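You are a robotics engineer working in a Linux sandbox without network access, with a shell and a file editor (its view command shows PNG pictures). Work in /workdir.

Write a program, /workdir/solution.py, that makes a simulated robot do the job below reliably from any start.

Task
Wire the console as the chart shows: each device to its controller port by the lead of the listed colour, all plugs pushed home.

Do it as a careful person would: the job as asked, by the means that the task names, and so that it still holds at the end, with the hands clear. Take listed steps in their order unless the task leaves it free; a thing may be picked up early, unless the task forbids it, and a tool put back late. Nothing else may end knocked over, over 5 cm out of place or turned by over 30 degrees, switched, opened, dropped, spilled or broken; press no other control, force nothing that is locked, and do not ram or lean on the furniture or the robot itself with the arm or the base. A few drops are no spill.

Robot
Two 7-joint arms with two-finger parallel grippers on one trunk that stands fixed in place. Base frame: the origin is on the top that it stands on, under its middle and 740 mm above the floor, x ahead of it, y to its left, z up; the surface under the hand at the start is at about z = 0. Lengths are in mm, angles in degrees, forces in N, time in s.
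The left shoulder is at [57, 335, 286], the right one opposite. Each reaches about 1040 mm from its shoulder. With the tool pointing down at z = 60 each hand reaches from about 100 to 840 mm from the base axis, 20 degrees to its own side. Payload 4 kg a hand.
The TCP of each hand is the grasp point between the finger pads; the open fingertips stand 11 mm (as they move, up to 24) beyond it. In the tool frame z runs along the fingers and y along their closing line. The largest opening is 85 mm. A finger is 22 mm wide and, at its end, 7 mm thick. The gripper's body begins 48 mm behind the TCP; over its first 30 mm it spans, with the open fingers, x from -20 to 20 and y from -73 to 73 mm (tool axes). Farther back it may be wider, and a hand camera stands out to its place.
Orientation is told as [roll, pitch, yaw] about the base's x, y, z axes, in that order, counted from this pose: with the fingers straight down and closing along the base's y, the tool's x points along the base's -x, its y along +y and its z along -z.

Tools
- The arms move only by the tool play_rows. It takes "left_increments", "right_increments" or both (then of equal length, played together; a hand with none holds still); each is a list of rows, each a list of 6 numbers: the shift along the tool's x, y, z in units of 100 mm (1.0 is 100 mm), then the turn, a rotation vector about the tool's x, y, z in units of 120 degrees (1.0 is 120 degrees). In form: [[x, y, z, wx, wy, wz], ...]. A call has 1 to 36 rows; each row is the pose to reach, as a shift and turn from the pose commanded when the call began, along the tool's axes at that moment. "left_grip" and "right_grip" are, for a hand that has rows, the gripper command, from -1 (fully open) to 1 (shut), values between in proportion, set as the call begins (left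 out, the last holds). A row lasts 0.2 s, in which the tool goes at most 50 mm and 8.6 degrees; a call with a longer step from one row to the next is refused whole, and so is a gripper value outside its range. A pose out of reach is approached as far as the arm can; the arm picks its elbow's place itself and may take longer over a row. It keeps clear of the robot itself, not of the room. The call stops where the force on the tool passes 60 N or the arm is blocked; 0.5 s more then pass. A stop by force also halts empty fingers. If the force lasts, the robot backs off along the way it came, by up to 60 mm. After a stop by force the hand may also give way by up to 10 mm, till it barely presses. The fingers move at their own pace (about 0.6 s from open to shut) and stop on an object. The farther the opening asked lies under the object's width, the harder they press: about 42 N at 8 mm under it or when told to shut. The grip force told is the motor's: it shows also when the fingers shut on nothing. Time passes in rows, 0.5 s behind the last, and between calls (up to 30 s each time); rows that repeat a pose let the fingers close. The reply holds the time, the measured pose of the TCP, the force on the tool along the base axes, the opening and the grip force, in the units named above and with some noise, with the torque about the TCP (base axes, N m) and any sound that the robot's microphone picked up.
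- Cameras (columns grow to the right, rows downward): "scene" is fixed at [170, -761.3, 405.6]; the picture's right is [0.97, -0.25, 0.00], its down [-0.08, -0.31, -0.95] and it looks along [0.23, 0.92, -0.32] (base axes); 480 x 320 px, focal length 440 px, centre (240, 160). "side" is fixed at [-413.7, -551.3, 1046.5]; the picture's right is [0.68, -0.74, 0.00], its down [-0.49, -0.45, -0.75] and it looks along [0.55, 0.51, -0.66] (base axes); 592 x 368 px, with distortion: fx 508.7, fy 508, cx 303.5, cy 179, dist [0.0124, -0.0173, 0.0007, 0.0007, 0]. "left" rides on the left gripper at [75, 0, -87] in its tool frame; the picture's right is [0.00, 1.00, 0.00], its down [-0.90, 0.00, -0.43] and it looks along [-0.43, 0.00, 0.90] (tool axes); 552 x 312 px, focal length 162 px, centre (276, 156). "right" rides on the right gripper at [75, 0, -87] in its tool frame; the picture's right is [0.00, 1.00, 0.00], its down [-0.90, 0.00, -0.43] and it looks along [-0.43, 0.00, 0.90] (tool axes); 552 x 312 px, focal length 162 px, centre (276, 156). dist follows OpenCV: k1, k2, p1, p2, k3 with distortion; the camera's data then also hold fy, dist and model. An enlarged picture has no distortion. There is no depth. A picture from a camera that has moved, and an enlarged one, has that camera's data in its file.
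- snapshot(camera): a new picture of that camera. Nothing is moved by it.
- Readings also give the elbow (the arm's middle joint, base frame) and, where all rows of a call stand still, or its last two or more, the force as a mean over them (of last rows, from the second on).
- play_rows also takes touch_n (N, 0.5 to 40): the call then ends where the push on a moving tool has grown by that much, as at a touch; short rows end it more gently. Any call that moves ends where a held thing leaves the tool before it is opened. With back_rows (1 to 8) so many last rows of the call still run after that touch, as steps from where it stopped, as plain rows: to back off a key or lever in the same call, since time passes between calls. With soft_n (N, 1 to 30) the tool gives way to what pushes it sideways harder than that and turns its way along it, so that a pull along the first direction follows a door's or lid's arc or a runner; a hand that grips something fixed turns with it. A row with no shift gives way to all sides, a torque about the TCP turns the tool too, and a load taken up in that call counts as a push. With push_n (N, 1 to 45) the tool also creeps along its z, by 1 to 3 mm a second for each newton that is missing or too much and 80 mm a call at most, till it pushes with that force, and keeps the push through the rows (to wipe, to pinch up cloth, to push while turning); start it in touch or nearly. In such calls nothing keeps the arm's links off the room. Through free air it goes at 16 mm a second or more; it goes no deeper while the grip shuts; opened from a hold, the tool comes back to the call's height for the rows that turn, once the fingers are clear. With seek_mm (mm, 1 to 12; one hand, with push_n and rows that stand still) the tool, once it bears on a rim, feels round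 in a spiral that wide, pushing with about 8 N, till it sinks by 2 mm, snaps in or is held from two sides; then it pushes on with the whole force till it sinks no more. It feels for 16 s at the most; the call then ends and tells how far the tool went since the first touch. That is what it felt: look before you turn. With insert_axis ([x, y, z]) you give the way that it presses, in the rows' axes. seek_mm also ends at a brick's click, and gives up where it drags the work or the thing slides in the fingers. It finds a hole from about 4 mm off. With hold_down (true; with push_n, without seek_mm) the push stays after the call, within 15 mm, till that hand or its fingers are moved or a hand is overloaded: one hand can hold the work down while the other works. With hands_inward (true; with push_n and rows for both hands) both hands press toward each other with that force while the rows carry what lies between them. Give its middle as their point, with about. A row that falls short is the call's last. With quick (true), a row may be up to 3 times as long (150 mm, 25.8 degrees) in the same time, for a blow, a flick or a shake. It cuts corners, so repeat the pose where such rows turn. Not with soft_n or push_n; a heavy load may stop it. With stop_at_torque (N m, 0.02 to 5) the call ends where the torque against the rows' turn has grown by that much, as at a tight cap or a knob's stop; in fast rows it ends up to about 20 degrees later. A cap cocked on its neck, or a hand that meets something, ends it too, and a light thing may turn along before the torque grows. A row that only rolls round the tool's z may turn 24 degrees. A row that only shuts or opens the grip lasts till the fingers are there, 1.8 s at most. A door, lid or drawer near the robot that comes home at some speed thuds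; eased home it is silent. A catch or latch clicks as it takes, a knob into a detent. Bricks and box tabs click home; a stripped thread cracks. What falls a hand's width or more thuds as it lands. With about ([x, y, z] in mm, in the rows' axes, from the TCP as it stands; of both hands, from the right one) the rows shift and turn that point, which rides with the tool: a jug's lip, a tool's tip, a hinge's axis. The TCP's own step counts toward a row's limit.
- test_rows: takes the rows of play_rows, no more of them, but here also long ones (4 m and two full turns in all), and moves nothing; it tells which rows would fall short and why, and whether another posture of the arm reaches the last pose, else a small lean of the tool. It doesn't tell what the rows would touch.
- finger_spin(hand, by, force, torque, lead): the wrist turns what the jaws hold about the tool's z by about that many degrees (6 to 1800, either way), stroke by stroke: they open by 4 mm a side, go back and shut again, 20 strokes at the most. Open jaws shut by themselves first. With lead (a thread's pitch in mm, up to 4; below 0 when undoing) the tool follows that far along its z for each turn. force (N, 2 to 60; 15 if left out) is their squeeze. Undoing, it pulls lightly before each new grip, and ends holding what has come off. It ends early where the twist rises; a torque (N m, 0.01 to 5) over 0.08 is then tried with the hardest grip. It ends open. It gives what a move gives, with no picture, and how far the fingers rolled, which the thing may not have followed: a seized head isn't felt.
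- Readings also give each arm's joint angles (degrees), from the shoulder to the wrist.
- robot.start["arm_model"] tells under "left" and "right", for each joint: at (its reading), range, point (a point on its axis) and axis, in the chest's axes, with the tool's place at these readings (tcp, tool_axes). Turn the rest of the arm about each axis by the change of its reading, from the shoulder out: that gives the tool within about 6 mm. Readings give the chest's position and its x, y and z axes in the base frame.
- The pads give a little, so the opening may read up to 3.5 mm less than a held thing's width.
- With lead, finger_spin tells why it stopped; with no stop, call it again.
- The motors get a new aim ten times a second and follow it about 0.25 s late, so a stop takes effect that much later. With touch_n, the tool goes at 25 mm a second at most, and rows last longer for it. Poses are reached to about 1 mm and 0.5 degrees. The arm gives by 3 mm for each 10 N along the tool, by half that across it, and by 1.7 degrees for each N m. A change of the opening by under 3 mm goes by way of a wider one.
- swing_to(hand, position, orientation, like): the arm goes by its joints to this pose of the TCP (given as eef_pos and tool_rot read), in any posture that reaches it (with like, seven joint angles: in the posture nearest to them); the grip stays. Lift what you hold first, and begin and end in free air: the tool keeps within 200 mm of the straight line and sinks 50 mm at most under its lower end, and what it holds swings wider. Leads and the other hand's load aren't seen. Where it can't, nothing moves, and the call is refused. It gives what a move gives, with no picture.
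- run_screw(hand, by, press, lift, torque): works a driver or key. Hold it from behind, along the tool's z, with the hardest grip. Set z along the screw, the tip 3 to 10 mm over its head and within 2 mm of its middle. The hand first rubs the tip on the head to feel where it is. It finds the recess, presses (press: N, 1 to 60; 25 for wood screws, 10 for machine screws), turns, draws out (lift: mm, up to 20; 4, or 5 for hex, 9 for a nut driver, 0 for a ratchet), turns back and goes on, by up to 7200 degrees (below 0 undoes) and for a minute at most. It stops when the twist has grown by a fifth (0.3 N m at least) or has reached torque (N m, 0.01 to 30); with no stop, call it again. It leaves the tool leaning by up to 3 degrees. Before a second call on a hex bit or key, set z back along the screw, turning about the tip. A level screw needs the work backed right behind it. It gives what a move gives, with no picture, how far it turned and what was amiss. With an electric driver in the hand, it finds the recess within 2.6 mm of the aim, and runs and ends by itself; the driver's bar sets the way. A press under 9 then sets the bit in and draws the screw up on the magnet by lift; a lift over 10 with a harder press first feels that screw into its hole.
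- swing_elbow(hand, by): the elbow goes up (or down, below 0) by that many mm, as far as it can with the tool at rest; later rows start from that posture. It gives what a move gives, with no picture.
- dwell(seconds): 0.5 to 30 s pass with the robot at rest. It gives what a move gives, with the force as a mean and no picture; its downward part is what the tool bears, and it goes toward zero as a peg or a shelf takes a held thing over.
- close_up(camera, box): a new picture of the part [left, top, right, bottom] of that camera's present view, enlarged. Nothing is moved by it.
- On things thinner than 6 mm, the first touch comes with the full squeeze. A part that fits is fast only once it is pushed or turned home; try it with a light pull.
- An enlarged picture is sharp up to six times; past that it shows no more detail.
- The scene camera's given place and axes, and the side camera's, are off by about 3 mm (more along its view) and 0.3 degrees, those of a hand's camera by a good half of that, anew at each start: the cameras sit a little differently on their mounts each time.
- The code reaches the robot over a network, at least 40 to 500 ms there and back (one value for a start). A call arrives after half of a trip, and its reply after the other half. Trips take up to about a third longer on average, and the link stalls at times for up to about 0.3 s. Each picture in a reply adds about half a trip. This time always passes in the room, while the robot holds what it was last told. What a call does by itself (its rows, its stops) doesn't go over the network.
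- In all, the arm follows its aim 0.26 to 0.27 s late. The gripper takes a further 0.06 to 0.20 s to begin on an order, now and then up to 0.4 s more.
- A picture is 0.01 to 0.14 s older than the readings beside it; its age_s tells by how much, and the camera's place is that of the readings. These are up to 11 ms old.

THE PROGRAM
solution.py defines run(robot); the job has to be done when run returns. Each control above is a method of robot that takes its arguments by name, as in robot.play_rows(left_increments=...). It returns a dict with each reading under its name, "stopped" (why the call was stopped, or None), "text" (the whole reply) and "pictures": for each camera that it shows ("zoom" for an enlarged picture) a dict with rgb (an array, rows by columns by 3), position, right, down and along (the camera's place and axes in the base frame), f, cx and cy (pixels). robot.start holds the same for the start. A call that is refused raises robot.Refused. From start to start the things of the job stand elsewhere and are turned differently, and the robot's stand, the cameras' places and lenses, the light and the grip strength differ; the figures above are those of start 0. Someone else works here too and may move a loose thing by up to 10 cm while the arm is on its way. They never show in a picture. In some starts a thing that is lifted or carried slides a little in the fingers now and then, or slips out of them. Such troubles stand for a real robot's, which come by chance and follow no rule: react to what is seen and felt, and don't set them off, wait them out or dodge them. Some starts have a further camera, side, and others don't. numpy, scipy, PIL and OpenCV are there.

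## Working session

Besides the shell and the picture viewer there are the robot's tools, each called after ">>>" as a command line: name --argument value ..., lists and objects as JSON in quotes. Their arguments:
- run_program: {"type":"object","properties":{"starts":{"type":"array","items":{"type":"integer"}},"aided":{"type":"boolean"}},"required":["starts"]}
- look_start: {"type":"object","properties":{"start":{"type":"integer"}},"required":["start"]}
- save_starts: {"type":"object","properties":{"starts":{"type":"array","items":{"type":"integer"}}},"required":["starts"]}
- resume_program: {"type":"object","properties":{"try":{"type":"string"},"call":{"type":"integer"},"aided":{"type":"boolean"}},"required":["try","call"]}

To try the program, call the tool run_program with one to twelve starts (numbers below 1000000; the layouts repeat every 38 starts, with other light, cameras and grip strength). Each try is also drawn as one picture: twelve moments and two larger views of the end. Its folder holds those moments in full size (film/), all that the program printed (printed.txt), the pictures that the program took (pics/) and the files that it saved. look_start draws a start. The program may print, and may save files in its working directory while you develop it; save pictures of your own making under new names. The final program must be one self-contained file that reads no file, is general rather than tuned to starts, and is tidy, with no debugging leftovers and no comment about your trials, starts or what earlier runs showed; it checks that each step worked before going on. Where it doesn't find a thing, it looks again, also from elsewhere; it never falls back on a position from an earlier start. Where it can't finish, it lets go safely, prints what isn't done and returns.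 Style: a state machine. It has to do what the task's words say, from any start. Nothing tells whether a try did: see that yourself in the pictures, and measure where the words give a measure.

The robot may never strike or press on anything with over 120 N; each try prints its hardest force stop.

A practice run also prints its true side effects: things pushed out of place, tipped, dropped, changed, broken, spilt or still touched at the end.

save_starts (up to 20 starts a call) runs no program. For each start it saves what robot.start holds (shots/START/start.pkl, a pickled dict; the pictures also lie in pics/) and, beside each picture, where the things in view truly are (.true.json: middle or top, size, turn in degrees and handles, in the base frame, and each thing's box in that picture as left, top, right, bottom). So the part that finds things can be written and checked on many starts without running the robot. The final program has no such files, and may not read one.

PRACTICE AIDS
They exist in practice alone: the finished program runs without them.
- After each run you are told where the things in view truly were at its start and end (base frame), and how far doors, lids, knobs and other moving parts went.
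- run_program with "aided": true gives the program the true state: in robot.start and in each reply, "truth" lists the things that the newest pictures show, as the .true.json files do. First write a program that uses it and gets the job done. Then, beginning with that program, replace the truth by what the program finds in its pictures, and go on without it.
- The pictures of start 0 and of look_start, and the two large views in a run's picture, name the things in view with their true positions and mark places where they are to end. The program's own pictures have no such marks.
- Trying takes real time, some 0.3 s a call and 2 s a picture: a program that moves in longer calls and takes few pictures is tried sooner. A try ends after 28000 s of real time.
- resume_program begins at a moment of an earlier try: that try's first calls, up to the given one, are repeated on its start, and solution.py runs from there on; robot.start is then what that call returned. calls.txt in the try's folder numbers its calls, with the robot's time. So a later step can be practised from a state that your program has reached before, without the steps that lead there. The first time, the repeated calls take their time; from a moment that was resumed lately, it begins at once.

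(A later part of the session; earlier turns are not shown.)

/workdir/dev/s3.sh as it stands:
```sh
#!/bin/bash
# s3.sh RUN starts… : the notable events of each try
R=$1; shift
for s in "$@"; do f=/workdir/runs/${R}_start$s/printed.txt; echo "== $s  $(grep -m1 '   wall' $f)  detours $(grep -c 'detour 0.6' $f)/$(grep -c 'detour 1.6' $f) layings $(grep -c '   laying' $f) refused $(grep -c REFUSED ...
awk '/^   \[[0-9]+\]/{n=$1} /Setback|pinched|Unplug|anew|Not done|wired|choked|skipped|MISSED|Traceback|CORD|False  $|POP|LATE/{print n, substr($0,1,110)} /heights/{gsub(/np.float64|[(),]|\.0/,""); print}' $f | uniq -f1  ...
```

```bash
cd /workdir/dev; ./s3.sh 020 58 25 26 27 38 40 42 50 2>&1 | head -120; timeout 500 python3 t_gap.py 020 2>&1 | tail -30; cat ../runs/020_start*/printed.txt | grep -E "^   depth.*True" | awk '{print $6}' | sort -n | uniq -c | tr '\n' ';'
```

```text
== 58     wall 72 [  0. 241.] -90  detours 13/1 layings 4 refused 11 leant 0 thuds 0
      1 [165]    depth 12.4 tips 5.6 spring 0.3 False  
      1    heights [1 2 -1 0 -1 -2 -2 0 -1 -1]
      1 [469] The console is wired as the chart shows.
== 25     wall 61 [ -3. 217.] -90  detours 13/2 layings 2 refused 30 leant 0 thuds 0
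      1 [54]    depth 12.2 tips 7.2 spring 0.4 False  
      1 [129] Setback in 'lay_down': no good place is found for the red plug.
      1 [323]    skipped [250. 346. 335.]
      1 [323]    skipped [250. 346. 285.]
      1    heights [2 2 0 -2 -1 0 0 -1 0 -1]
      1 [463] The console is wired as the chart shows.
== 26     wall 67 [ -6. 237.] -90  detours 8/1 layings 1 refused 14 leant 0 thuds 0
      1 [312] Setback in 'carry': there is no free way for the arm.
      1    heights [-1 3 -1 0 1 -2 -1 -1 -1 0]
      1 [401] The console is wired as the chart shows.
== 27     wall 66 [ -5. 241.] -90  detours 8/1 layings 2 refused 6 leant 0 thuds 0
      1    heights [2 2 -1 0 0 0 -1 1 -2 0]
      1 [398] The console is wired as the chart shows.
== 38     wall 106 [  0. 241.] -90  detours 13/1 layings 8 refused 11 leant 0 thuds 0
      1 [111] Setback in 'lay_down': no good place is found for the red plug.
      1 [130] Setback in 'lay_down': no good place is found for the yellow plug.
      1 [345]    skipped [ 218. -369.  250.]
      1 [345]    skipped [ 218. -369.  200.]
      1    heights [2 2 -2 0 -1 0 -1 0 0 -1]
      1 [535] The console is wired as the chart shows.
== 40     wall 77 [ -1. 249.] -90  detours 6/2 layings 0 refused 3 leant 0 thuds 0
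      1    heights [1 2 -1 0 -2 0 0 -2 -1 0]
      1 [392] The console is wired as the chart shows.
== 42     wall 66 [  0. 241.] -90  detours 10/3 layings 3 refused 26 leant 0 thuds 0
      1 [301]    depth 16.1 tips 3.5 spring 1.4 False  
      1 [304]    choked
      1 [307]    depth 19.6 tips 2.9 spring 1.2 False  
      1 [312] Setback in 'gauge': the hand has no room at CUBE SENSOR.
      1 [377] Setback in 'carry': there is no free way for the arm.
      1    heights [2 2 -1 0 0 -2 0 2 -2 1]
      1 [487] The console is wired as the chart shows.
== 50     wall 78 [  0. 209.] -135  detours 3/0 layings 2 refused 6 leant 0 thuds 0
      1 [57] Unplugging the lead, as the hand has no room at the white plug.
      1    heights [2 2 -1 -1 -1 0 0 -1 0 -1]
      1 [413] The console is wired as the chart shows.
020_start25  mast 48@460s/37  right 35@12s/26  wall 94@288p/126  chart 16@288p/42  ground 38@84p/2
020_start26  mast 55@398s/43  right 38@400s/26  wall 91@130p/108  chart 38@336p/18  ground 28@64p/20
020_start27  mast 42@395s/33  right 25@152s/19  wall 113@260s/128  chart 91@383p/68  ground 38@229p/8
020_start38  mast 35@326s/43  right 16@72p/13  wall 46@185s/79  chart 68@202p/39  ground 31@502p/6
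020_start40  mast 54@10s/85  right 42@55s/27  wall 43@229s/67  chart 53@381p/30  ground 30@199p/5
020_start42  mast 86@484s/63  right 47@134s/28  wall 101@476p/92  chart 27@476p/28  ground 29@443p/8
020_start50  mast 45@181p/25  right 34@174s/29  wall 137@275s/109  chart 111@100p/56  ground 27@244p/6
020_start58  mast 20@198s/24  right 29@215p/21  wall 131@376s/146  chart 114@223s/57  ground 33@83p/7
      1 -0.4;      1 -0.3;      4 -0.2;     16 -0.1;     23 -0.0;     21 0.0;     13 0.1;      2 0.2;
```

```bash
cd /workdir/dev; cp -r src src_v9; sed -n 140,400p src/a_core.py; sed -n 1,82p src/b_motion.py
```

```text
        return np.linalg.norm(self.to_base(ends) - other.to_base(ends), axis=1).max()


@dataclass(eq=False)
class Plug:
    """A plug's middle and the way its pin points."""
    middle: np.ndarray
    axis: np.ndarray

    def at(self, along):
        return self.middle + np.multiply.outer(along, self.axis)

    def __getitem__(self, index):
        return Plug(self.middle[index], self.axis[index])

    def turned(self, angle):
        return Plug(self.middle, heading(azimuth_of(self.axis) + angle))

    def to_base(self, position, axes):
        return Plug(position + axes @ self.middle, axes @ self.axis)

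    def to_tool(self, position, axes):
        return Plug((self.middle - position) @ axes, self.axis @ axes)

    def balls(self):
        along = np.array([22.0, 16.0, 6.0, -2.5, -11.0, -21.0])
        return np.c_[self.at(along), [2.5, 2.5, RADIUS, RADIUS, RADIUS, 3.5]]


# ---------------------------------------------------------------- the arm and what is in its way

class Arm:
    """Kinematics of a seven-joint arm, for many postures at once."""

    def __init__(self, start, hand):
        model = start["arm_model"][hand]
        chest, turn = np.array(start["chest position"]), np.array(start["chest axes"]).T
        points = np.vstack([model["point"], model["tcp"]]) @ turn.T + chest
        axes = unit(np.array(model["axis"]) @ turn.T)
        tool = turn @ np.array(model["tool_axes"]).T
        for j, angle in enumerate(model["at"]):
            back = Rotation.from_rotvec(-angle * axes[j], degrees=True).as_matrix()
            points[j + 1:] = points[j] + (points[j + 1:] - points[j]) @ back.T
            axes[j + 1:] = axes[j + 1:] @ back.T
            tool = back @ tool
        self.points, self.axes, self.tool = points, axes, Rotation.from_matrix(tool).as_matrix()
        self.low, self.high = np.array(model["range"]).T
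        self.signs = np.round(axes[np.arange(7), [2, 1, 2, 1, 2, 1, 2]])
        self.shoulder = np.array([points[0, 0], points[0, 1], points[1, 2]])
        self.upper, self.fore, self.hand = np.diff(points[[1, 3, 5, 7], 2])
        self.crosses = np.cross(axes[:, None], np.eye(3)).transpose(0, 2, 1)

    def forward(self, q):
        """TCP, tool axes, joint points and joint axes of each posture."""
        q = np.radians(np.atleast_2d(q))
        turn = np.broadcast_to(np.eye(3), (len(q), 3, 3))
        point = np.broadcast_to(self.points[0], (len(q), 3))
        points, axes = [], []
        for j, cross in enumerate(self.crosses):
            points.append(point)
            axes.append(turn @ self.axes[j])
            angle = q[:, j, None, None]
            turn = turn @ (np.eye(3) + np.sin(angle) * cross + (1 - np.cos(angle)) * (cross @ cross))
            point = point + turn @ (self.points[j + 1] - self.points[j])
        return point, turn @ self.tool, np.stack(points, 1), np.stack(axes, 1)

    def margin(self, q):
        return np.minimum(q - self.low, self.high - q).min(-1)

    def is_handy(self, q):
        """Whether each posture works from the front with the elbow up, well within the joints' ranges."""
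        return (self.margin(q) > 5) & (np.abs(q[:, 0] + 10) < 115) & (q[:, 1] > -45) & (np.abs(q[:, 2]) < 90)

    def refine(self, q, position, axes=None, steps=3):
        """The postures nearest to q that reach the pose, or the position alone."""
        q = np.array(np.atleast_2d(q), float)
        for _ in range(steps):
            tcp, tool, points, joint_axes = self.forward(q)
            error = (position - tcp) / 300
            jacobian = np.cross(joint_axes, tcp[:, None] - points) / 300
            ease = np.ones(q.shape + (1,))
            if axes is None:
                ease = ramp(np.minimum(q - self.low, self.high - q), 4, 40)[..., None]
            else:
                turn = Rotation.from_matrix(axes @ tool.transpose(0, 2, 1)).as_rotvec()
                error = np.hstack([error, turn])
                jacobian = np.concatenate([jacobian, joint_axes], 2)
            normal = jacobian.transpose(0, 2, 1) @ (ease * jacobian) + 1e-4 * np.eye(error.shape[1])
            q += np.degrees(((ease * jacobian) @ np.linalg.solve(normal, error[..., None]))[..., 0]).clip(-40, 40)
            if axes is None:
                q = q.clip(self.low + 8, self.high - 8)
        return q

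    def slack(self, position, axes):
        """How far within its reach the wrist is at each pose."""
        span = np.linalg.norm(position - axes[..., 2] * self.hand - self.shoulder, axis=-1)
        return np.minimum(span - 255, self.upper + self.fore - 12 - span)

    def lifted(self, position, axes, height):
        """The position this much higher, and farther out if the wrist would come too near the shoulder."""
        reach = position + height * UP - axes[:, 2] * self.hand - self.shoulder
        return position + height * UP + unit(reach * [1, 1, 0]) * max(283 - np.linalg.norm(reach), 0)

    def postures(self, position, axes):
        """Handy postures that reach a pose, over the elbow's places and the ways to bend shoulder and wrist."""
        if self.slack(position, axes) < 0:
            return np.zeros((0, 7))
        reach = position - axes[:, 2] * self.hand - self.shoulder
        span = np.linalg.norm(reach)
        line = frame(UP, reach)
        ahead = (self.upper ** 2 - self.fore ** 2 + span ** 2) / (2 * span)
        swivel = heading(np.arange(-100, 101, 10)) * np.sqrt(self.upper ** 2 - ahead ** 2)
        elbow = (swivel + ahead * UP) @ line.T
        hinge = np.cross(elbow, reach - elbow)
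        upper, fore = (frame(np.cross(hinge, link), link) for link in (elbow, reach - elbow))
        shoulder = Rotation.from_matrix(upper).as_euler("ZYZ", degrees=True)
        wrist = Rotation.from_matrix(fore.transpose(0, 2, 1) @ axes @ self.tool.T).as_euler("ZYZ", degrees=True)
        bend = angle_between(elbow, reach - elbow)[:, None]
        ways = [(angles, angles * [1, -1, 1] + [180, 0, 180]) for angles in (shoulder, wrist)]
        q = np.vstack([np.hstack([first, bend, last]) for first, last in itertools.product(*ways)])
        q = (q * self.signs + 180) % 360 - 180
        q = q[self.is_handy(q)]
        if len(q):
            q = self.refine(q, position, axes)
            q = q[(np.linalg.norm(self.forward(q)[0] - position, axis=1) < 1) & self.is_handy(q)]
        return q


def hand_boxes(width):
    """The half of the hand at y > 0 as boxes (low corner, high corner); the fingers come first."""
    y = width / 2
    return np.array([
        [[-PAD_HALF, y, -14], [PAD_HALF, y + 7, FINGERTIP]],
        [[-PAD_HALF, y + 7, -14], [PAD_HALF, y + 13.5, 17]],
        [[-14, y, -35], [14, y + 36, -14]],
        [[-18, y, -50], [18, y + 48, -35]],
        [[-20, 0, -100], [20, 68, -50]],
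        [[-55, 0, -125], [-32, 20, -82]],
        [[64, 0, -121], [96, 15, -88]],
        [[37, 0, -170], [78, 47, -135]],
        [[-38, 0, -200], [38, 38, -100]]], float)


def hand_points(width, boxes=slice(None)):
    corners = np.array([c for box in hand_boxes(width)[boxes] for c in itertools.product(*box.T)])
    return np.unique(np.vstack([corners, corners * [1, -1, 1]]), axis=0)


class Room:
    """What the left arm has to keep clear of."""
    MAST = [((0, 0, 0), (0, 0, 60), 58), ((-100, 0, 100), (55, 0, 100), 35),
            ((-10, 0, 100), (-125, 0, 620), 30), ((-125, 0, 620), (-125, 0, 1200), 35)]

    def __init__(self):
        self.console = self.chart = self.wall = None
        self.posts = [(np.array(a, float), np.array(b, float), r) for a, b, r in self.MAST]
        self.standing = {}
        self.lying = []

    def socket(self, name):
        return self.console.to_base([*SOCKETS[name], DECK])

    def seated(self, name):
        return Plug(self.socket(name) + FACE * UP, -UP)

    def on_console(self, points, rim=0.0):
        return (np.abs(self.console.to_own(points)[..., :2]) < CONSOLE_HALF + rim).all(-1)

    def ground(self, points):
        return np.where(self.on_console(points), DECK, 0.0)

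    def to_ground(self, points):
        """Distance to the table and the console's case."""
        gap = points[..., 2]
        if self.console:
            case = box_distance(self.console.to_own(points), np.r_[-CONSOLE_HALF, -50], np.r_[CONSOLE_HALF, DECK])
            gap = np.minimum(gap, case)
        return gap

    def to_things(self, points):
        """Distance to the chart and the robot's own posts."""
        gap = np.min([segment_distance(points, a, b) - r for a, b, r in self.posts], 0)
        if not self.chart:
            return np.minimum(gap, points[..., 2] - CARD_HEIGHT)
        x, y, z = np.moveaxis(self.chart.to_own(points), -1, 0)
        sides = np.stack([np.abs(x) - CARD_HALF, np.maximum.reduce([
            z * np.sin(CARD_LEAN) - (y + 3) * np.cos(CARD_LEAN), z - CARD_HEIGHT * np.cos(CARD_LEAN), y - STAND_DEPTH])], -1)
        return np.minimum(gap, np.linalg.norm(np.maximum(sides, 0), axis=-1) + np.minimum(sides.max(-1), 0))

    def to_furniture(self, points):
        """Distance to those things and to the wall, with room for its switches."""
        gap = self.to_things(points)
        return np.minimum(gap, -self.wall.to_own(points)[..., 1] - 20) if self.wall else gap

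    def fixed_balls(self):
        """The devices and the standing plugs, as rows of centre and radius."""
        if not self.console:
            return np.zeros((0, 4))
        tops = np.array([[x + dx, 82 + dy, DECK + 8] for x, _ in DEVICES.values() for dx, dy in grid((-9, 9), (-6, 6))])
        devices = np.c_[self.console.to_base(tops), np.full(len(tops), 10.0)]
        return np.vstack([devices] + [self.seated(name).balls() for name in self.standing])

    def balls(self):
        return np.vstack([self.fixed_balls()] + [plug.balls() - [0, 0, 0, 2] for plug in self.lying])

    def arches(self):
        """Where the cords rise from the standing plugs."""
        return np.array([[*self.socket(name) + 50 * UP, 30] for name in self.standing]).reshape(-1, 4)


def hand_to_balls(positions, axes, width, balls):
    """For each pose, the hand's least distance to the balls."""
    if not len(balls):
        return np.full(len(positions), 1000.0)
    local = (balls[:, :3] - positions[:, None]) @ axes
    local[..., 1] = np.abs(local[..., 1])
    boxes = hand_boxes(width)
    return (box_distance(local[:, :, None], boxes[:, 0], boxes[:, 1]).min(2) - balls[:, 3]).min(1)


def placed(points, positions, axes):
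    return positions[:, None] + points @ axes.transpose(0, 2, 1)


def hand_fits(room, positions, axes, width):
    """Clearance of the hand at work in each pose: the fingertips may come within 1 mm of the ground."""
    axes = np.broadcast_to(axes, (len(positions), 3, 3))
    tips, rest = (placed(hand_points(width, part), positions, axes) for part in (slice(2), slice(2, None)))
    edges = placed(grid((-PAD_HALF, PAD_HALF), (-width / 2 - 7, 0, width / 2 + 7), (-7, 0, 8, 16)), positions, axes)
    gap = np.minimum.reduce([room.to_ground(rest).min(1) - 5, room.to_furniture(rest).min(1) - 12,
                             room.to_furniture(tips).min(1) - 5, room.to_ground(edges).min(1) + 4,
                             hand_to_balls(positions, axes, width, room.balls())])
    return np.where(room.to_ground(tips).min(1) > 0.8, gap, -1.0)


def links_gap(room, arm, q):
    """Clearance of the arm's links from the room, and of its hand from the arm itself."""
    tcp, _, joints, _ = arm.forward(q)
    elbow, wrist = joints[:, 3, None], joints[:, 5, None]
    share = np.linspace(0, 1, 6)[:, None]
    upper = elbow + share[:3] * (arm.shoulder - elbow)
    lower = np.concatenate([elbow + share * (wrist - elbow), wrist + 0.55 * share * (tcp[:, None] - wrist)], 1)
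    links = np.concatenate([upper, lower], 1)
    hand = wrist + share * (tcp[:, None] - wrist)
    to_balls = np.linalg.norm(links[:, :, None] - room.balls()[:, :3], axis=-1).min((1, 2), initial=1000)
    return np.minimum.reduce([room.to_furniture(links).min(1) - 60, room.to_ground(links).min(1) - 52, to_balls - 55,
                              segment_distance(hand, arm.shoulder, elbow).min(1) - 125])


# ---------------------------------------------------------------- moving

@dataclass
class Load:
    """A plug in the hand (tool frame), and the point that its cord is tied to, if any."""
    plug: Plug
    anchor: np.ndarray = None


class Hand:
    """One arm: its readings, its straight moves and its swings between postures."""

    def __init__(self, robot, side, room):
        self.robot, self.side, self.room = robot, side, room
        self.arm = Arm(robot.start, side)
        self.reply = robot.start
        self.aim = self.pose
        self.load = None
        self.dice = np.random.default_rng(0)

    def reading(self, name):
        return np.array(self.reply[f"{self.side}_{name}"], float)

    @property
    def pose(self):
        turn = Rotation.from_euler("xyz", self.reading("tool_rot"), degrees=True)
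        return self.reading("eef_pos"), turn.as_matrix() @ TOOL_DOWN

    @property
    def joints(self):
        return self.reading("joint angles")

    @property
    def width(self):
        return float(self.reading("grip_width"))

    @property
    def lowest(self):
        """The height of the lowest corner of the fingers."""
        position, axes = self.pose
        return position[2] + (hand_points(self.width, slice(2)) @ axes[2]).min()

    @property
    def is_held_back(self):
        return np.linalg.norm(self.reading("force")) > 6

    def heard(self, sound):
        return bool(re.search(rf"heard:.*{sound}", self.reply["text"]))

    def line(self, *goals, axes=None, width=None, step=40.0, **options):
        """Goes straight through the positions; tells whether it got to the last one."""
        origin, start_axes = self.aim
        axes = start_axes if axes is None else axes
        turn = Rotation.from_matrix(start_axes.T @ axes).as_rotvec(degrees=True)
        path, last = [], origin
        for goal in goals:
            count = int(np.ceil(max(np.linalg.norm(goal - last) / step, np.linalg.norm(turn) / 8, 1)))
            path += list(np.linspace(last, goal, count + 1)[1:])
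            last = goal
        turning = max(np.ceil(np.linalg.norm(turn) / 8), 1)
        rows = [[*((p - origin) @ start_axes / 100), *(turn / 120 * min((i + 1) / turning, 1))]
                for i, p in enumerate(path)]
        options[f"{self.side}_increments"] = np.array(rows).tolist()
        if width is not None:
            options[f"{self.side}_grip"] = 1 - 2 * width / 85
        try:
            self.reply = self.robot.play_rows(**options)
        except self.robot.Refused as refusal:
            raise Setback(f"a move was refused: {refusal}") from None
        arrived = not self.reply["stopped"] and np.linalg.norm(self.pose[0] - last) < 6
        self.aim = (np.array(last, float), axes) if arrived and "push_n" not in options else self.pose
        return arrived

    def grip(self, width):
        self.line(self.aim[0], width=width)

    def lift(self, height, step=25.0):
        self.line(self.arm.lifted(*self.aim, height), step=step)

    def thrust(self, force, **options):
```

```bash
cd /workdir/dev; cat src/c_view.py src/d_console.py src/e_chart.py src/f_table.py; sed -n 133,150p src/f_plugs.py; cat build.sh
```

```text
# ---------------------------------------------------------------- pictures

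class View:
    """A picture of the hand camera with the camera's place, corrected for how it sits on its mount."""

    def __init__(self, picture, mount, white):
        self.rgb = np.asarray(picture["rgb"])[..., :3].astype(np.float32)
        self.white = white
        self.f, self.centre = picture["f"], np.array([picture["cx"], picture["cy"]])
        given = np.column_stack([picture[name] for name in ("right", "down", "along")])
        self.given = np.array(picture["position"], float), Rotation.from_matrix(given).as_matrix()
        self.remount(mount)

    def remount(self, mount):
        position, axes = self.given
        self.position = position + axes @ mount[:3]
        self.axes = axes @ Rotation.from_rotvec(mount[3:6], degrees=True).as_matrix()

    @cached_property
    def colours(self):
        """For each colour of lead, and for the table's wood, how far each pixel is of it (0 to 1)."""
        balanced = cv2.GaussianBlur(self.rgb, (0, 0), 0.7) / self.white
        level = balanced.max(2)
        r, g, b = np.moveaxis(balanced / (level[..., None] + 0.01), -1, 0)
        lit = ramp(level, 0.08, 0.16)
        maps = {"red": ramp(r - np.maximum(g, b), 0.34, 0.52) * lit,
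                "yellow": ramp(np.minimum(r, g) - b, 0.27, 0.42) * ramp(g / (r + 0.01), 0.6, 0.7) * lit,
                "green": ramp(g - np.maximum(r, b), 0.07, 0.22) * lit,
                "blue": ramp(b - np.maximum(r, g), 0.1, 0.3) * lit,
                "white": ramp(np.minimum(r, b), 0.7, 0.88) * ramp(level, 0.45, 0.7)}
        maps["wood"] = ramp(r - b, 0.15, 0.25) * ramp(level, 0.2, 0.3) * (1 - np.max(list(maps.values()), 0))
        return {name: image.astype(np.float32) for name, image in maps.items()}

    @cached_property
    def tones(self):
        """The picture on a scale on which an edge counts the same in light and shade."""
        return np.log(cv2.GaussianBlur(self.rgb, (0, 0), 0.8) + 12)

    def depth(self, points):
        return (points - self.position) @ self.axes[:, 2]

    def project(self, points):
        local = (np.asarray(points, float) - self.position) @ self.axes
        return self.centre + self.f * local[..., :2] / np.maximum(local[..., 2:], 1.0)

    def rays(self, pixels):
        flat = (pixels - self.centre) / self.f
        return np.concatenate([flat, np.ones_like(flat[..., :1])], -1) @ self.axes.T

    def at_height(self, pixels, z):
        """Where the rays through the pixels meet a level plane."""
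        rays = self.rays(pixels)
        return self.position + rays * ((z - self.position[2]) / np.minimum(rays[..., 2], -1e-3))[..., None]

    def holds(self, pixels, rim=0):
        size = np.array(self.rgb.shape[1::-1])
        return ((pixels >= rim) & (pixels <= size - 1 - rim)).all(-1)

    def sees(self, points):
        return self.holds(self.project(points)) & in_clear_view((points - self.position) @ self.axes)

    def sample(self, image, points):
        return lookup(image, self.project(points))


def lookup(image, pixels):
    """The image's values between its pixels."""
    flat = np.clip(pixels, -1e4, 1e4).reshape(-1, 2).astype(np.float32)
    padded = np.pad(flat, ((0, -len(flat) % 1024), (0, 0))).reshape(-1, 1024, 2)
    values = cv2.remap(image, padded, None, cv2.INTER_LINEAR, borderMode=cv2.BORDER_REPLICATE)
    return values.reshape(-1, *image.shape[2:])[:len(flat)].reshape(*pixels.shape[:-1], *image.shape[2:])


class Eye:
    """The camera on a hand."""

    def __init__(self, robot, hand):
        self.robot, self.hand = robot, hand
        self.lens = robot.start["pictures"][hand.side]
        self.mount = np.zeros(6)
        self.white = np.full(3, 200.0)

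    def snapshot(self):
        return View(self.robot.snapshot(camera=self.hand.side)["pictures"][self.hand.side], self.mount, self.white)

    def shoot(self, points):
        """A picture from where the hand is, enlarged as far as it still takes in the points."""
        position, axes = self.hand.pose
        local = (np.asarray(points, float) - position - axes @ CAMERA_AT) @ axes @ CAMERA_AXES
        size = np.array(self.lens["rgb"].shape[1::-1], float)
        pixels = [self.lens["cx"], self.lens["cy"]] + self.lens["f"] * local[:, :2] / np.maximum(local[:, 2:], 1.0)
        low, high = np.clip(pixels.min(0) - 3, 0, size), np.clip(pixels.max(0) + 3, 0, size)
        share = max(((high - low) / size).max(), 1 / 6)
        if share > 0.9:
            return self.snapshot()
        half = share * size / 2
        middle = np.clip((low + high) / 2, half, size - half)
        box = np.clip([middle - half, middle + half], 0, size).ravel().tolist()
        return View(self.robot.close_up(camera=self.hand.side, box=box)["pictures"]["zoom"], self.mount, self.white)

    def look(self, places, points, across=None):
        """A picture of the points from the first of the places that the camera can be brought to."""
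        for place in places:
            with suppress(NoWay):
                self.hand.travel(self.hand.stances_to_look(place, points, across)[:6])
                return self.shoot(points)
        raise NoWay("the camera can't be brought to look there")


# ---------------------------------------------------------------- the console

def peak_of(scores):
    """The highest score and its place (column, row), to a fraction of a cell."""
    row, column = np.unravel_index(scores.argmax(), scores.shape)
    place = np.array([column, row], float)
    if 0 < row < scores.shape[0] - 1 and 0 < column < scores.shape[1] - 1:
        for k, (a, b, c) in enumerate((scores[row, column - 1:column + 2], scores[row - 1:row + 2, column])):
            place[k] += 0.5 * (a - c) / min(a - 2 * b + c, -1e-9)
    return float(scores[row, column]), place


def sheet(xs, ys, z):
    """Points of a level plane, laid out like a picture's pixels."""
    x, y = np.meshgrid(xs, ys)
    return np.dstack([x, y, np.full(x.shape, z)])


def find_console(view, around):
    """The console's rough place, by its dark and light halves and its outline; and how well that fits."""
    x, y, _ = np.moveaxis(sheet(np.arange(-180, 181, 5), np.arange(-125, 126, 5), DECK), -1, 0)
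    outside = ((np.abs(x) > CONSOLE_HALF[0]) | (np.abs(y) > CONSOLE_HALF[1])).astype(np.float32)
    light = ((y > -13) | (y < -97) | (np.abs(x) > 153)).astype(np.float32)[4:-4, 4:-4]
    brightness = np.log(view.rgb.mean(2) + 10)
    warmth = ramp((view.rgb[..., 0] - view.rgb[..., 2]) / (view.rgb[..., 0] + view.rgb[..., 2] + 20), -0.15, 0.35)
    span = np.arange(-520, 521, 5)
    plane = sheet(span, span, DECK)
    best = (-1.0, None)
    for yaw in range(-180, 180, 4):
        place = Place(*around[:2], yaw)
        seen = view.sample(np.dstack([brightness, warmth]), place.to_base(plane))
        scores = (cv2.matchTemplate(seen[4:-4, 4:-4, 0].copy(), light, cv2.TM_CCOEFF_NORMED)
                  + cv2.matchTemplate(seen[..., 1].copy(), outside, cv2.TM_CCOEFF_NORMED)) / 2
        score, cell = peak_of(scores)
        if score > best[0]:
            best = score, Place(*place.to_base([*(span[0] + 5 * cell + [180, 125]), 0])[:2], yaw)
    return best[1], best[0]


def find_rings(view, console, names, reach):
    """Where in the picture the sockets' rings are, each sought within reach of its expected place."""
    cell = 0.5
    radius = np.linalg.norm(sheet(*[np.arange(-13, 13.1, cell)] * 2, 0), axis=-1)
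    disc = ramp(RING - radius, -0.4, 0.4).astype(np.float32)
    mask = ((radius > 4.5) & (radius < 13)).astype(np.float32)
    span = np.arange(-13 - reach, 13.1 + reach, cell)
    found = {}
    for name in names:
        socket = np.array([*SOCKETS[name], 0])
        pixels = view.project(console.to_base(sheet(span, span, DECK) + socket))
        if not view.sees(console.to_base(grid((-11, 11), (-11, 11), (DECK,)) + socket)).all():
            continue
        patch = lookup(view.rgb.max(2), pixels)
        scores = cv2.matchTemplate(patch, disc if name in PORTS else 1 - disc, cv2.TM_CCOEFF_NORMED, mask=mask)
        score, place = peak_of(np.nan_to_num(scores, posinf=0, neginf=0))
        offset = place * cell - reach
        if score > 0.8 and np.abs(offset).max() < reach - cell:
            found[name] = view.project(console.to_base(socket + [*offset, DECK]))
    return found


def is_covered(view, hole):
    """Whether something of another colour is seen across a socket's ring."""
    tones = view.sample(view.tones, hole + np.multiply.outer([5, 6.5, 8], heading(np.arange(0, 360, 10)))).reshape(-1, 3)
    hues = tones - tones.mean(1, keepdims=True)
    return (np.linalg.norm(hues - np.median(hues, 0), axis=1) > 0.22).mean() > 0.1


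def ring_errors(view, console, rings):
    """How far, in mm across the line of sight, the rings are seen from where the console has them."""
    points = console.to_base([[*SOCKETS[name], DECK] for name in rings])
    return (view.project(points) - list(rings.values())) * view.depth(points)[:, None] / view.f


def fit_console(views, console, calibrate=False, reach=14):
    """The console's place from its rings; to calibrate, the camera's place on its mount is fitted along with it."""
    def errors(x):
        if calibrate:
            for view in views:
                view.remount(x[3:])
        parts = [ring_errors(view, Place(*x[:3]), rings).ravel() for view, rings in zip(views, sightings) if rings]
        return np.concatenate(parts + [0.04 * x[3:6], 0.3 * x[6:]])

    x = np.r_[console.x, console.y, console.yaw, np.zeros(6 * calibrate)]
    for _ in range(2):
        sightings = [find_rings(view, Place(*x[:3]), SOCKETS, reach) for view in views]
        if min(map(len, sightings)) < 3:
            raise Setback("the console's sockets aren't seen")
        x = least_squares(errors, x, loss="soft_l1", f_scale=0.3).x
        reach = 5
    if np.median(np.abs(errors(x))) > 1.0:
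        raise Setback("the console's sockets don't fit its pattern")
    return Place(*x[:3]), x[3:]


def panel_colour(view, console):
    """The colour of the console's light half, which serves as white."""
    points = console.to_base(grid((-105, -81, -43, -19, 19, 43, 81, 105), (33, 40, 47), (DECK,)))
    return np.median(view.sample(view.rgb, points), 0)


# ---------------------------------------------------------------- the chart

def on_card(x, height):
    """Points of the chart's leaning face, in the chart's own frame."""
    x, height = np.broadcast_arrays(x, height)
    return np.stack([x, height * np.sin(CARD_LEAN), height * np.cos(CARD_LEAN)], -1)


def find_chart(view, console):
    """The chart's place behind the console, by its column of swatches; and how well that fits."""
    painted = np.max([view.colours[name] for name in COLOURS if name != "white"], 0)
    paper = view.colours["white"]

    def fit(places, slack):
        ends = np.r_[SWATCH[0] + slack + np.arange(3) * 4, SWATCH[1] - slack - np.arange(3) * 4]
        rims = np.r_[SWATCH[0] - 1.5 - slack, SWATCH[1] + 1.5 + slack, 3 + slack - CARD_HALF, CARD_HALF - 3 - slack]
        inner = grid(ends, np.add.outer(CARD_ROWS, [slack - 11, 0, 11 - slack]).ravel())
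        outer = np.vstack([grid(ends, np.add.outer(CARD_ROWS, [-15 - slack, 15 + slack]).ravel()),
                           grid(rims, np.add.outer(CARD_ROWS, [-9, 0, 9]).ravel())])
        origins, axes = places * [1, 1, 0], frame(heading(places[:, 2]), UP)
        inner, outer = (view.project(placed(on_card(*points.T), origins, axes)) for points in (inner, outer))
        return (lookup(painted, inner) * view.holds(inner)).mean(1) * lookup(paper, outer).mean(1)

    places = grid(np.arange(-240, 241, 8), np.arange(100, 330, 8), np.arange(-40, 41, 5))
    places = np.c_[console.to_base(places)[:, :2], console.yaw + places[:, 2]]
    best = places[np.concatenate([fit(part, 4) for part in np.array_split(places, 20)]).argmax()]
    for step in (4, 2, 1, 0.5):
        places = best + grid(*[np.arange(-3, 4)] * 3) * [step, step, step / 2]
        scores = fit(places, 0.5)
        best = places[scores > scores.max() - 1e-3].mean(0)
    return Place(*best), float(scores.max())


def find_wall(views, chart):
    """The wall behind the chart, by the line along which the table's wood ends."""
    tries = grid(np.arange(-20, 21), np.arange(STAND_DEPTH - 8, 400, 4))
    along, back = heading(chart.yaw + tries[:, :1]), heading(chart.yaw + tries[:, :1] + 90)
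    feet = chart.to_base(np.outer(tries[:, 1], [0, 1, 0]))
    lines = feet[:, None] + np.arange(-700, 701, 10)[:, None] * along
    scores = -0.1 * np.abs(tries[:, 0]) - 0.02 * tries[:, 1]
    for view in views:
        card = view.project(chart.to_base(on_card([-CARD_HALF, CARD_HALF, CARD_HALF, -CARD_HALF], [0, 0, *[CARD_HEIGHT] * 2])))
        wood = cv2.fillConvexPoly(view.colours["wood"].copy(), card.astype(np.int32), np.nan)
        front, behind, beyond = (view.sample(wood, lines + shift * back) for shift in (-5, 5, 40))
        scores += np.nansum((front - behind).clip(0) * (1 - beyond) * view.sees(lines + 5 * back), 1)
    print("   wall", round(scores.max()), tries[scores.argmax()], round(chart.yaw + tries[scores.argmax(), 0]))  # dev
    return Place(*feet[scores.argmax(), :2], chart.yaw + tries[scores.argmax(), 0])


def inked(view, points, light_on_dark=False):
    """How much ink there is at each point of a printed patch (0 to 1)."""
    grey = view.sample(view.rgb.mean(2), points) * (-1 if light_on_dark else 1)
    ink = cv2.morphologyEx(grey, cv2.MORPH_BLACKHAT, np.ones((21, 21)))
    return ramp(ink / (np.percentile(ink, 98) + 1e-3), 0.15, 1).astype(np.float32)


def trimmed(ink):
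    rows, columns = (np.flatnonzero((ink > 0.5).sum(axis) > 1) for axis in (1, 0))
    if len(rows) < 4 or len(columns) < 2:
        raise Setback("a printed word can't be made out")
    return ink[rows[0]:rows[-1] + 1, columns[0]:columns[-1] + 1]


def halves(ink, axis):
    """The two parts of a print on either side of its widest gap along an axis, and that gap."""
    filled = np.flatnonzero((ink > 0.5).sum(1 - axis) > 1)
    cut = np.diff(filled).argmax()
    return np.split(ink, [(filled[cut] + filled[cut + 1] + 1) // 2], axis), filled[cut + 1] - filled[cut] - 1


def likeness(line, words):
    """How alike a printed line and a label of one or two words are, by the least alike word (1 at best)."""
    parts, gap = halves(line, 1) if len(words) > 1 else ([line], 1)
    if not gap:
        return 0.0
    scores = []
    for pair in zip(map(trimmed, parts), words):
        shapes = [word.shape[1] / word.shape[0] for word in pair]
        size = (int(20 * np.mean(shapes)), 20)
        a, b = (cv2.GaussianBlur(cv2.resize(word, size, interpolation=cv2.INTER_AREA), (0, 0), 1.2) for word in pair)
        match = cv2.matchTemplate(np.pad(a, 2, "edge"), b, cv2.TM_CCOEFF_NORMED).max()
        scores.append(match - 0.5 * abs(np.log(shapes[0] / shapes[1])))
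    return min(scores)


def label_patch(console, name):
    """The points of the console's deck that bear a socket's label."""
    half, top, foot = (17.5, -58, -75) if name in PORTS else (27, 27, -1)
    return console.to_base(sheet(SOCKETS[name][0] + np.arange(-half, half, 0.25), np.arange(top, foot, -0.25), DECK))


def label_words(view, console, name):
    ink = trimmed(inked(view, label_patch(console, name), name in PORTS))
    parts, gap = halves(ink, 1 if name in PORTS else 0)
    return [trimmed(part) for part in parts] if gap else [ink]


def assign(scores, names):
    """A different name for each row of scores, if each is clearly that row's best."""
    rows, columns = linear_sum_assignment(-np.array(scores))
    for row, column in zip(rows, columns):
        if scores[row][column] < max(0.5, np.delete(scores[row], column).max() + 0.1):
            raise Setback("a row of the chart can't be read for certain")
    return [names[column] for column in columns]


def read_chart(view, chart, labels):
    """The chart's rows as (device, colour, port); its words are matched to those on the console."""
    def column(left, right, names):
        cells = [on_card(*np.meshgrid(np.arange(left, right, 0.5), row + np.arange(16, -16, -0.5))) for row in CARD_ROWS]
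        lines = [trimmed(inked(view, chart.to_base(cell))) for cell in cells]
        return assign([[likeness(line, labels[name]) for name in names] for line in lines], list(names))

    swatches = [chart.to_base(on_card(*grid(np.add(SWATCH, [10, -10]), row + np.arange(-7, 8)).T)) for row in CARD_ROWS]
    colours = assign([[view.sample(view.colours[name], s).mean() for name in COLOURS] for s in swatches], COLOURS)
    return list(zip(column(7 - CARD_HALF, SWATCH[0] - 6, DEVICES), colours, column(SWATCH[1] + 6, CARD_HALF - 6, PORTS)))


class Table:
    """What the latest pictures showed of the table top."""
    CELL, CORNER, SIZE = 2.5, np.array([-100.0, -600.0]), (900, 1350)

    def __init__(self):
        self.points = sheet(*(low + np.arange(0, size, self.CELL) for low, size in zip(self.CORNER, self.SIZE)), 2.0)
        self.shares = {name: np.zeros(self.points.shape[:2], np.float32) for name in (*COLOURS, "wood")}

    def note(self, view, room):
        pixels = view.project(self.points)
        steep = np.linalg.norm(self.points - view.position, axis=-1) < 1.8 * view.position[2]
        seen = view.sees(self.points) & steep & ~room.on_console(view.at_height(pixels, DECK), 5)
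        for name, share in self.shares.items():
            share[seen] = lookup(view.colours[name], pixels[seen])

    def room_at(self, points, colour):
        """How far the table is bare around each point, but for the lead of this colour."""
        wood = self.shares["wood"]
        others = np.max([self.shares[name] for name in COLOURS if name not in (colour, "white")], 0)
        own = cv2.dilate(self.shares[colour], cv2.getStructuringElement(cv2.MORPH_ELLIPSE, (13, 13))) > 0.4
        own &= cv2.dilate(others, np.ones((3, 3))) < 0.2
        bare = (wood > 0.5) | (own & (cv2.GaussianBlur(wood, (0, 0), 10) > 0.55))
        distance = self.CELL * cv2.distanceTransform(bare.astype(np.uint8), cv2.DIST_L2, 5)
        return lookup(distance, (points[..., :2] - self.CORNER) / self.CELL)
    shifts = tries[:, :1] * axes + tries[:, 1:2] * np.cross(UP, axes)
    found = []
    for ground, (length, width) in ((0.0, (650, 450)), (DECK, CONSOLE_HALF + 15)):
        plane = room.console.to_base(sheet(np.arange(-length, length, cell), np.arange(-width, width, cell), ground + RADIUS))
        pixels, seen = view.project(plane), view.sees(plane)
        for colour in COLOURS:
            if colour == "white" and ground:
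                continue
            blobs = cv2.filter2D(lookup(view.colours[colour], pixels) * seen, -1, kernel)
            peaks = (blobs > 0.36) & (blobs == cv2.dilate(blobs, np.ones((11, 11))))
            spots = plane[peaks][np.argsort(-blobs[peaks])]
            for spot in spots[(room.ground(spots) == ground) & in_plain_sight(view, room, spots)][:15]:
                scores = plug_scores(view, colour, spot + shifts, axes)
                if scores.max() > 0.4:
                    guess = Plug(spot + shifts[scores.argmax()], axes[scores.argmax()])
                    found.append((colour, *fit_plug([view], colour, guess, np.eye(3)[:2], [UP], 0.6)))
    plugs = {colour: [] for colour in COLOURS}
    for colour, plug, score in sorted(found, key=lambda entry: -entry[2]):
#!/bin/bash
# build.sh [wrap.py]: with arguments, a dev build (keeps the lines marked '# dev'); without, the final program
cd /workdir/dev
cat src/*.py > sol.py
if [ $# = 0 ]; then grep -v '# dev$' sol.py > ../solution.py; else cp sol.py ../solution.py; fi
for f in "$@"; do cat $f >> ../solution.py; done
python3 -m py_compile ../solution.py; rm -rf ../__pycache__
```

```bash
cd /workdir/dev; ./build.sh; cat > t_lint.py <<'EOF'
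import ast,builtins,re,symtable
src=open('/workdir/solution.py').read(); t=ast.parse(src)
top=set()
for n in t.body:
    if isinstance(n,(ast.FunctionDef,ast.ClassDef)): top.add(n.name)
    elif isinstance(n,ast.Assign): top|={x.id for g in n.targets for x in ast.walk(g) if isinstance(x,ast.Name)}
    elif isinstance(n,(ast.Import,ast.ImportFrom)): top|={(a.asname or a.name) for a in n.names}
loads={x.id for x in ast.walk(t) if isinstance(x,ast.Name) and isinstance(x.ctx,ast.Load)}
attrs={x.attr for x in ast.walk(t) if isinstance(x,ast.Attribute) and isinstance(x.ctx,ast.Load)}
print('unused top',top-loads-{'run'})
for c in t.body:
    if isinstance(c,ast.ClassDef):
        print(c.name,[f.name for f in c.body if isinstance(f,ast.FunctionDef) and f.name not in attrs and not f.name.startswith('__')],end='; ')
print('\nunused attrs',{x.attr for x in ast.walk(t) if isinstance(x,ast.Attribute) and isinstance(x.ctx,ast.Store)}-attrs)
def walk(s):
    for y in s.get_symbols():
        if y.is_global() and y.get_name() not in top and not hasattr(builtins,y.get_name()): print('undefined',s.get_name(),y.get_name())
    for c in s.get_children(): walk(c)
walk(symtable.symtable(src,'s','exec'))
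for f in ast.walk(t):
    if isinstance(f,ast.FunctionDef):
        st={x.id for x in ast.walk(f) if isinstance(x,ast.Name) and isinstance(x.ctx,ast.Store)}|{a.arg for a in f.args.args}
        ld={x.id for x in ast.walk(f) if isinstance(x,ast.Name) and isinstance(x.ctx,ast.Load)}
        if st-ld-{'_','self'}: print('unused local',f.name,st-ld-{'_','self'})
L=src.split('\n'); print(len(L),'lines; long',[(i+1,len(l)) for i,l in enumerate(L) if len(l)>126])
print('blank runs',[m.start() for m in re.finditer(r'\n{4,}',src)], 'prints',[l.strip()[:70] for l in L if 'print(' in l])
EOF
python3 t_lint.py; ./build.sh wrap.py
```

```text
unused top {'minimize'}
Setback []; NoWay []; Snag []; Place []; Plug []; Arm []; Room []; Load []; Hand []; View []; Eye []; Table []; Step []; Planner []; Job []; 
unused attrs set()
undefined top kind
undefined top first
undefined top n
undefined top name
undefined top weight
undefined top points
2093 lines; long [(535, 127), (913, 127), (1341, 127), (1415, 127)]
blank runs [] prints ['print(f"Setback in \'{state.__name__}\': {setback}.")', 'print("The chart says:", "; ".join(f"{device} to {port} by {colour}" f', 'print(f"Plugging the {self.in_the_way} lead anew, as its cord lies ove', 'print(f"Unplugging the lead, as {reason}.")', 'print(f"The {self.colour} plug is home in {self.socket}.")', 'print(f"A cord is pinched at {self.socket}.")', 'print("Not done: " + "; ".join(undone) if undone else "The console is ']
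```

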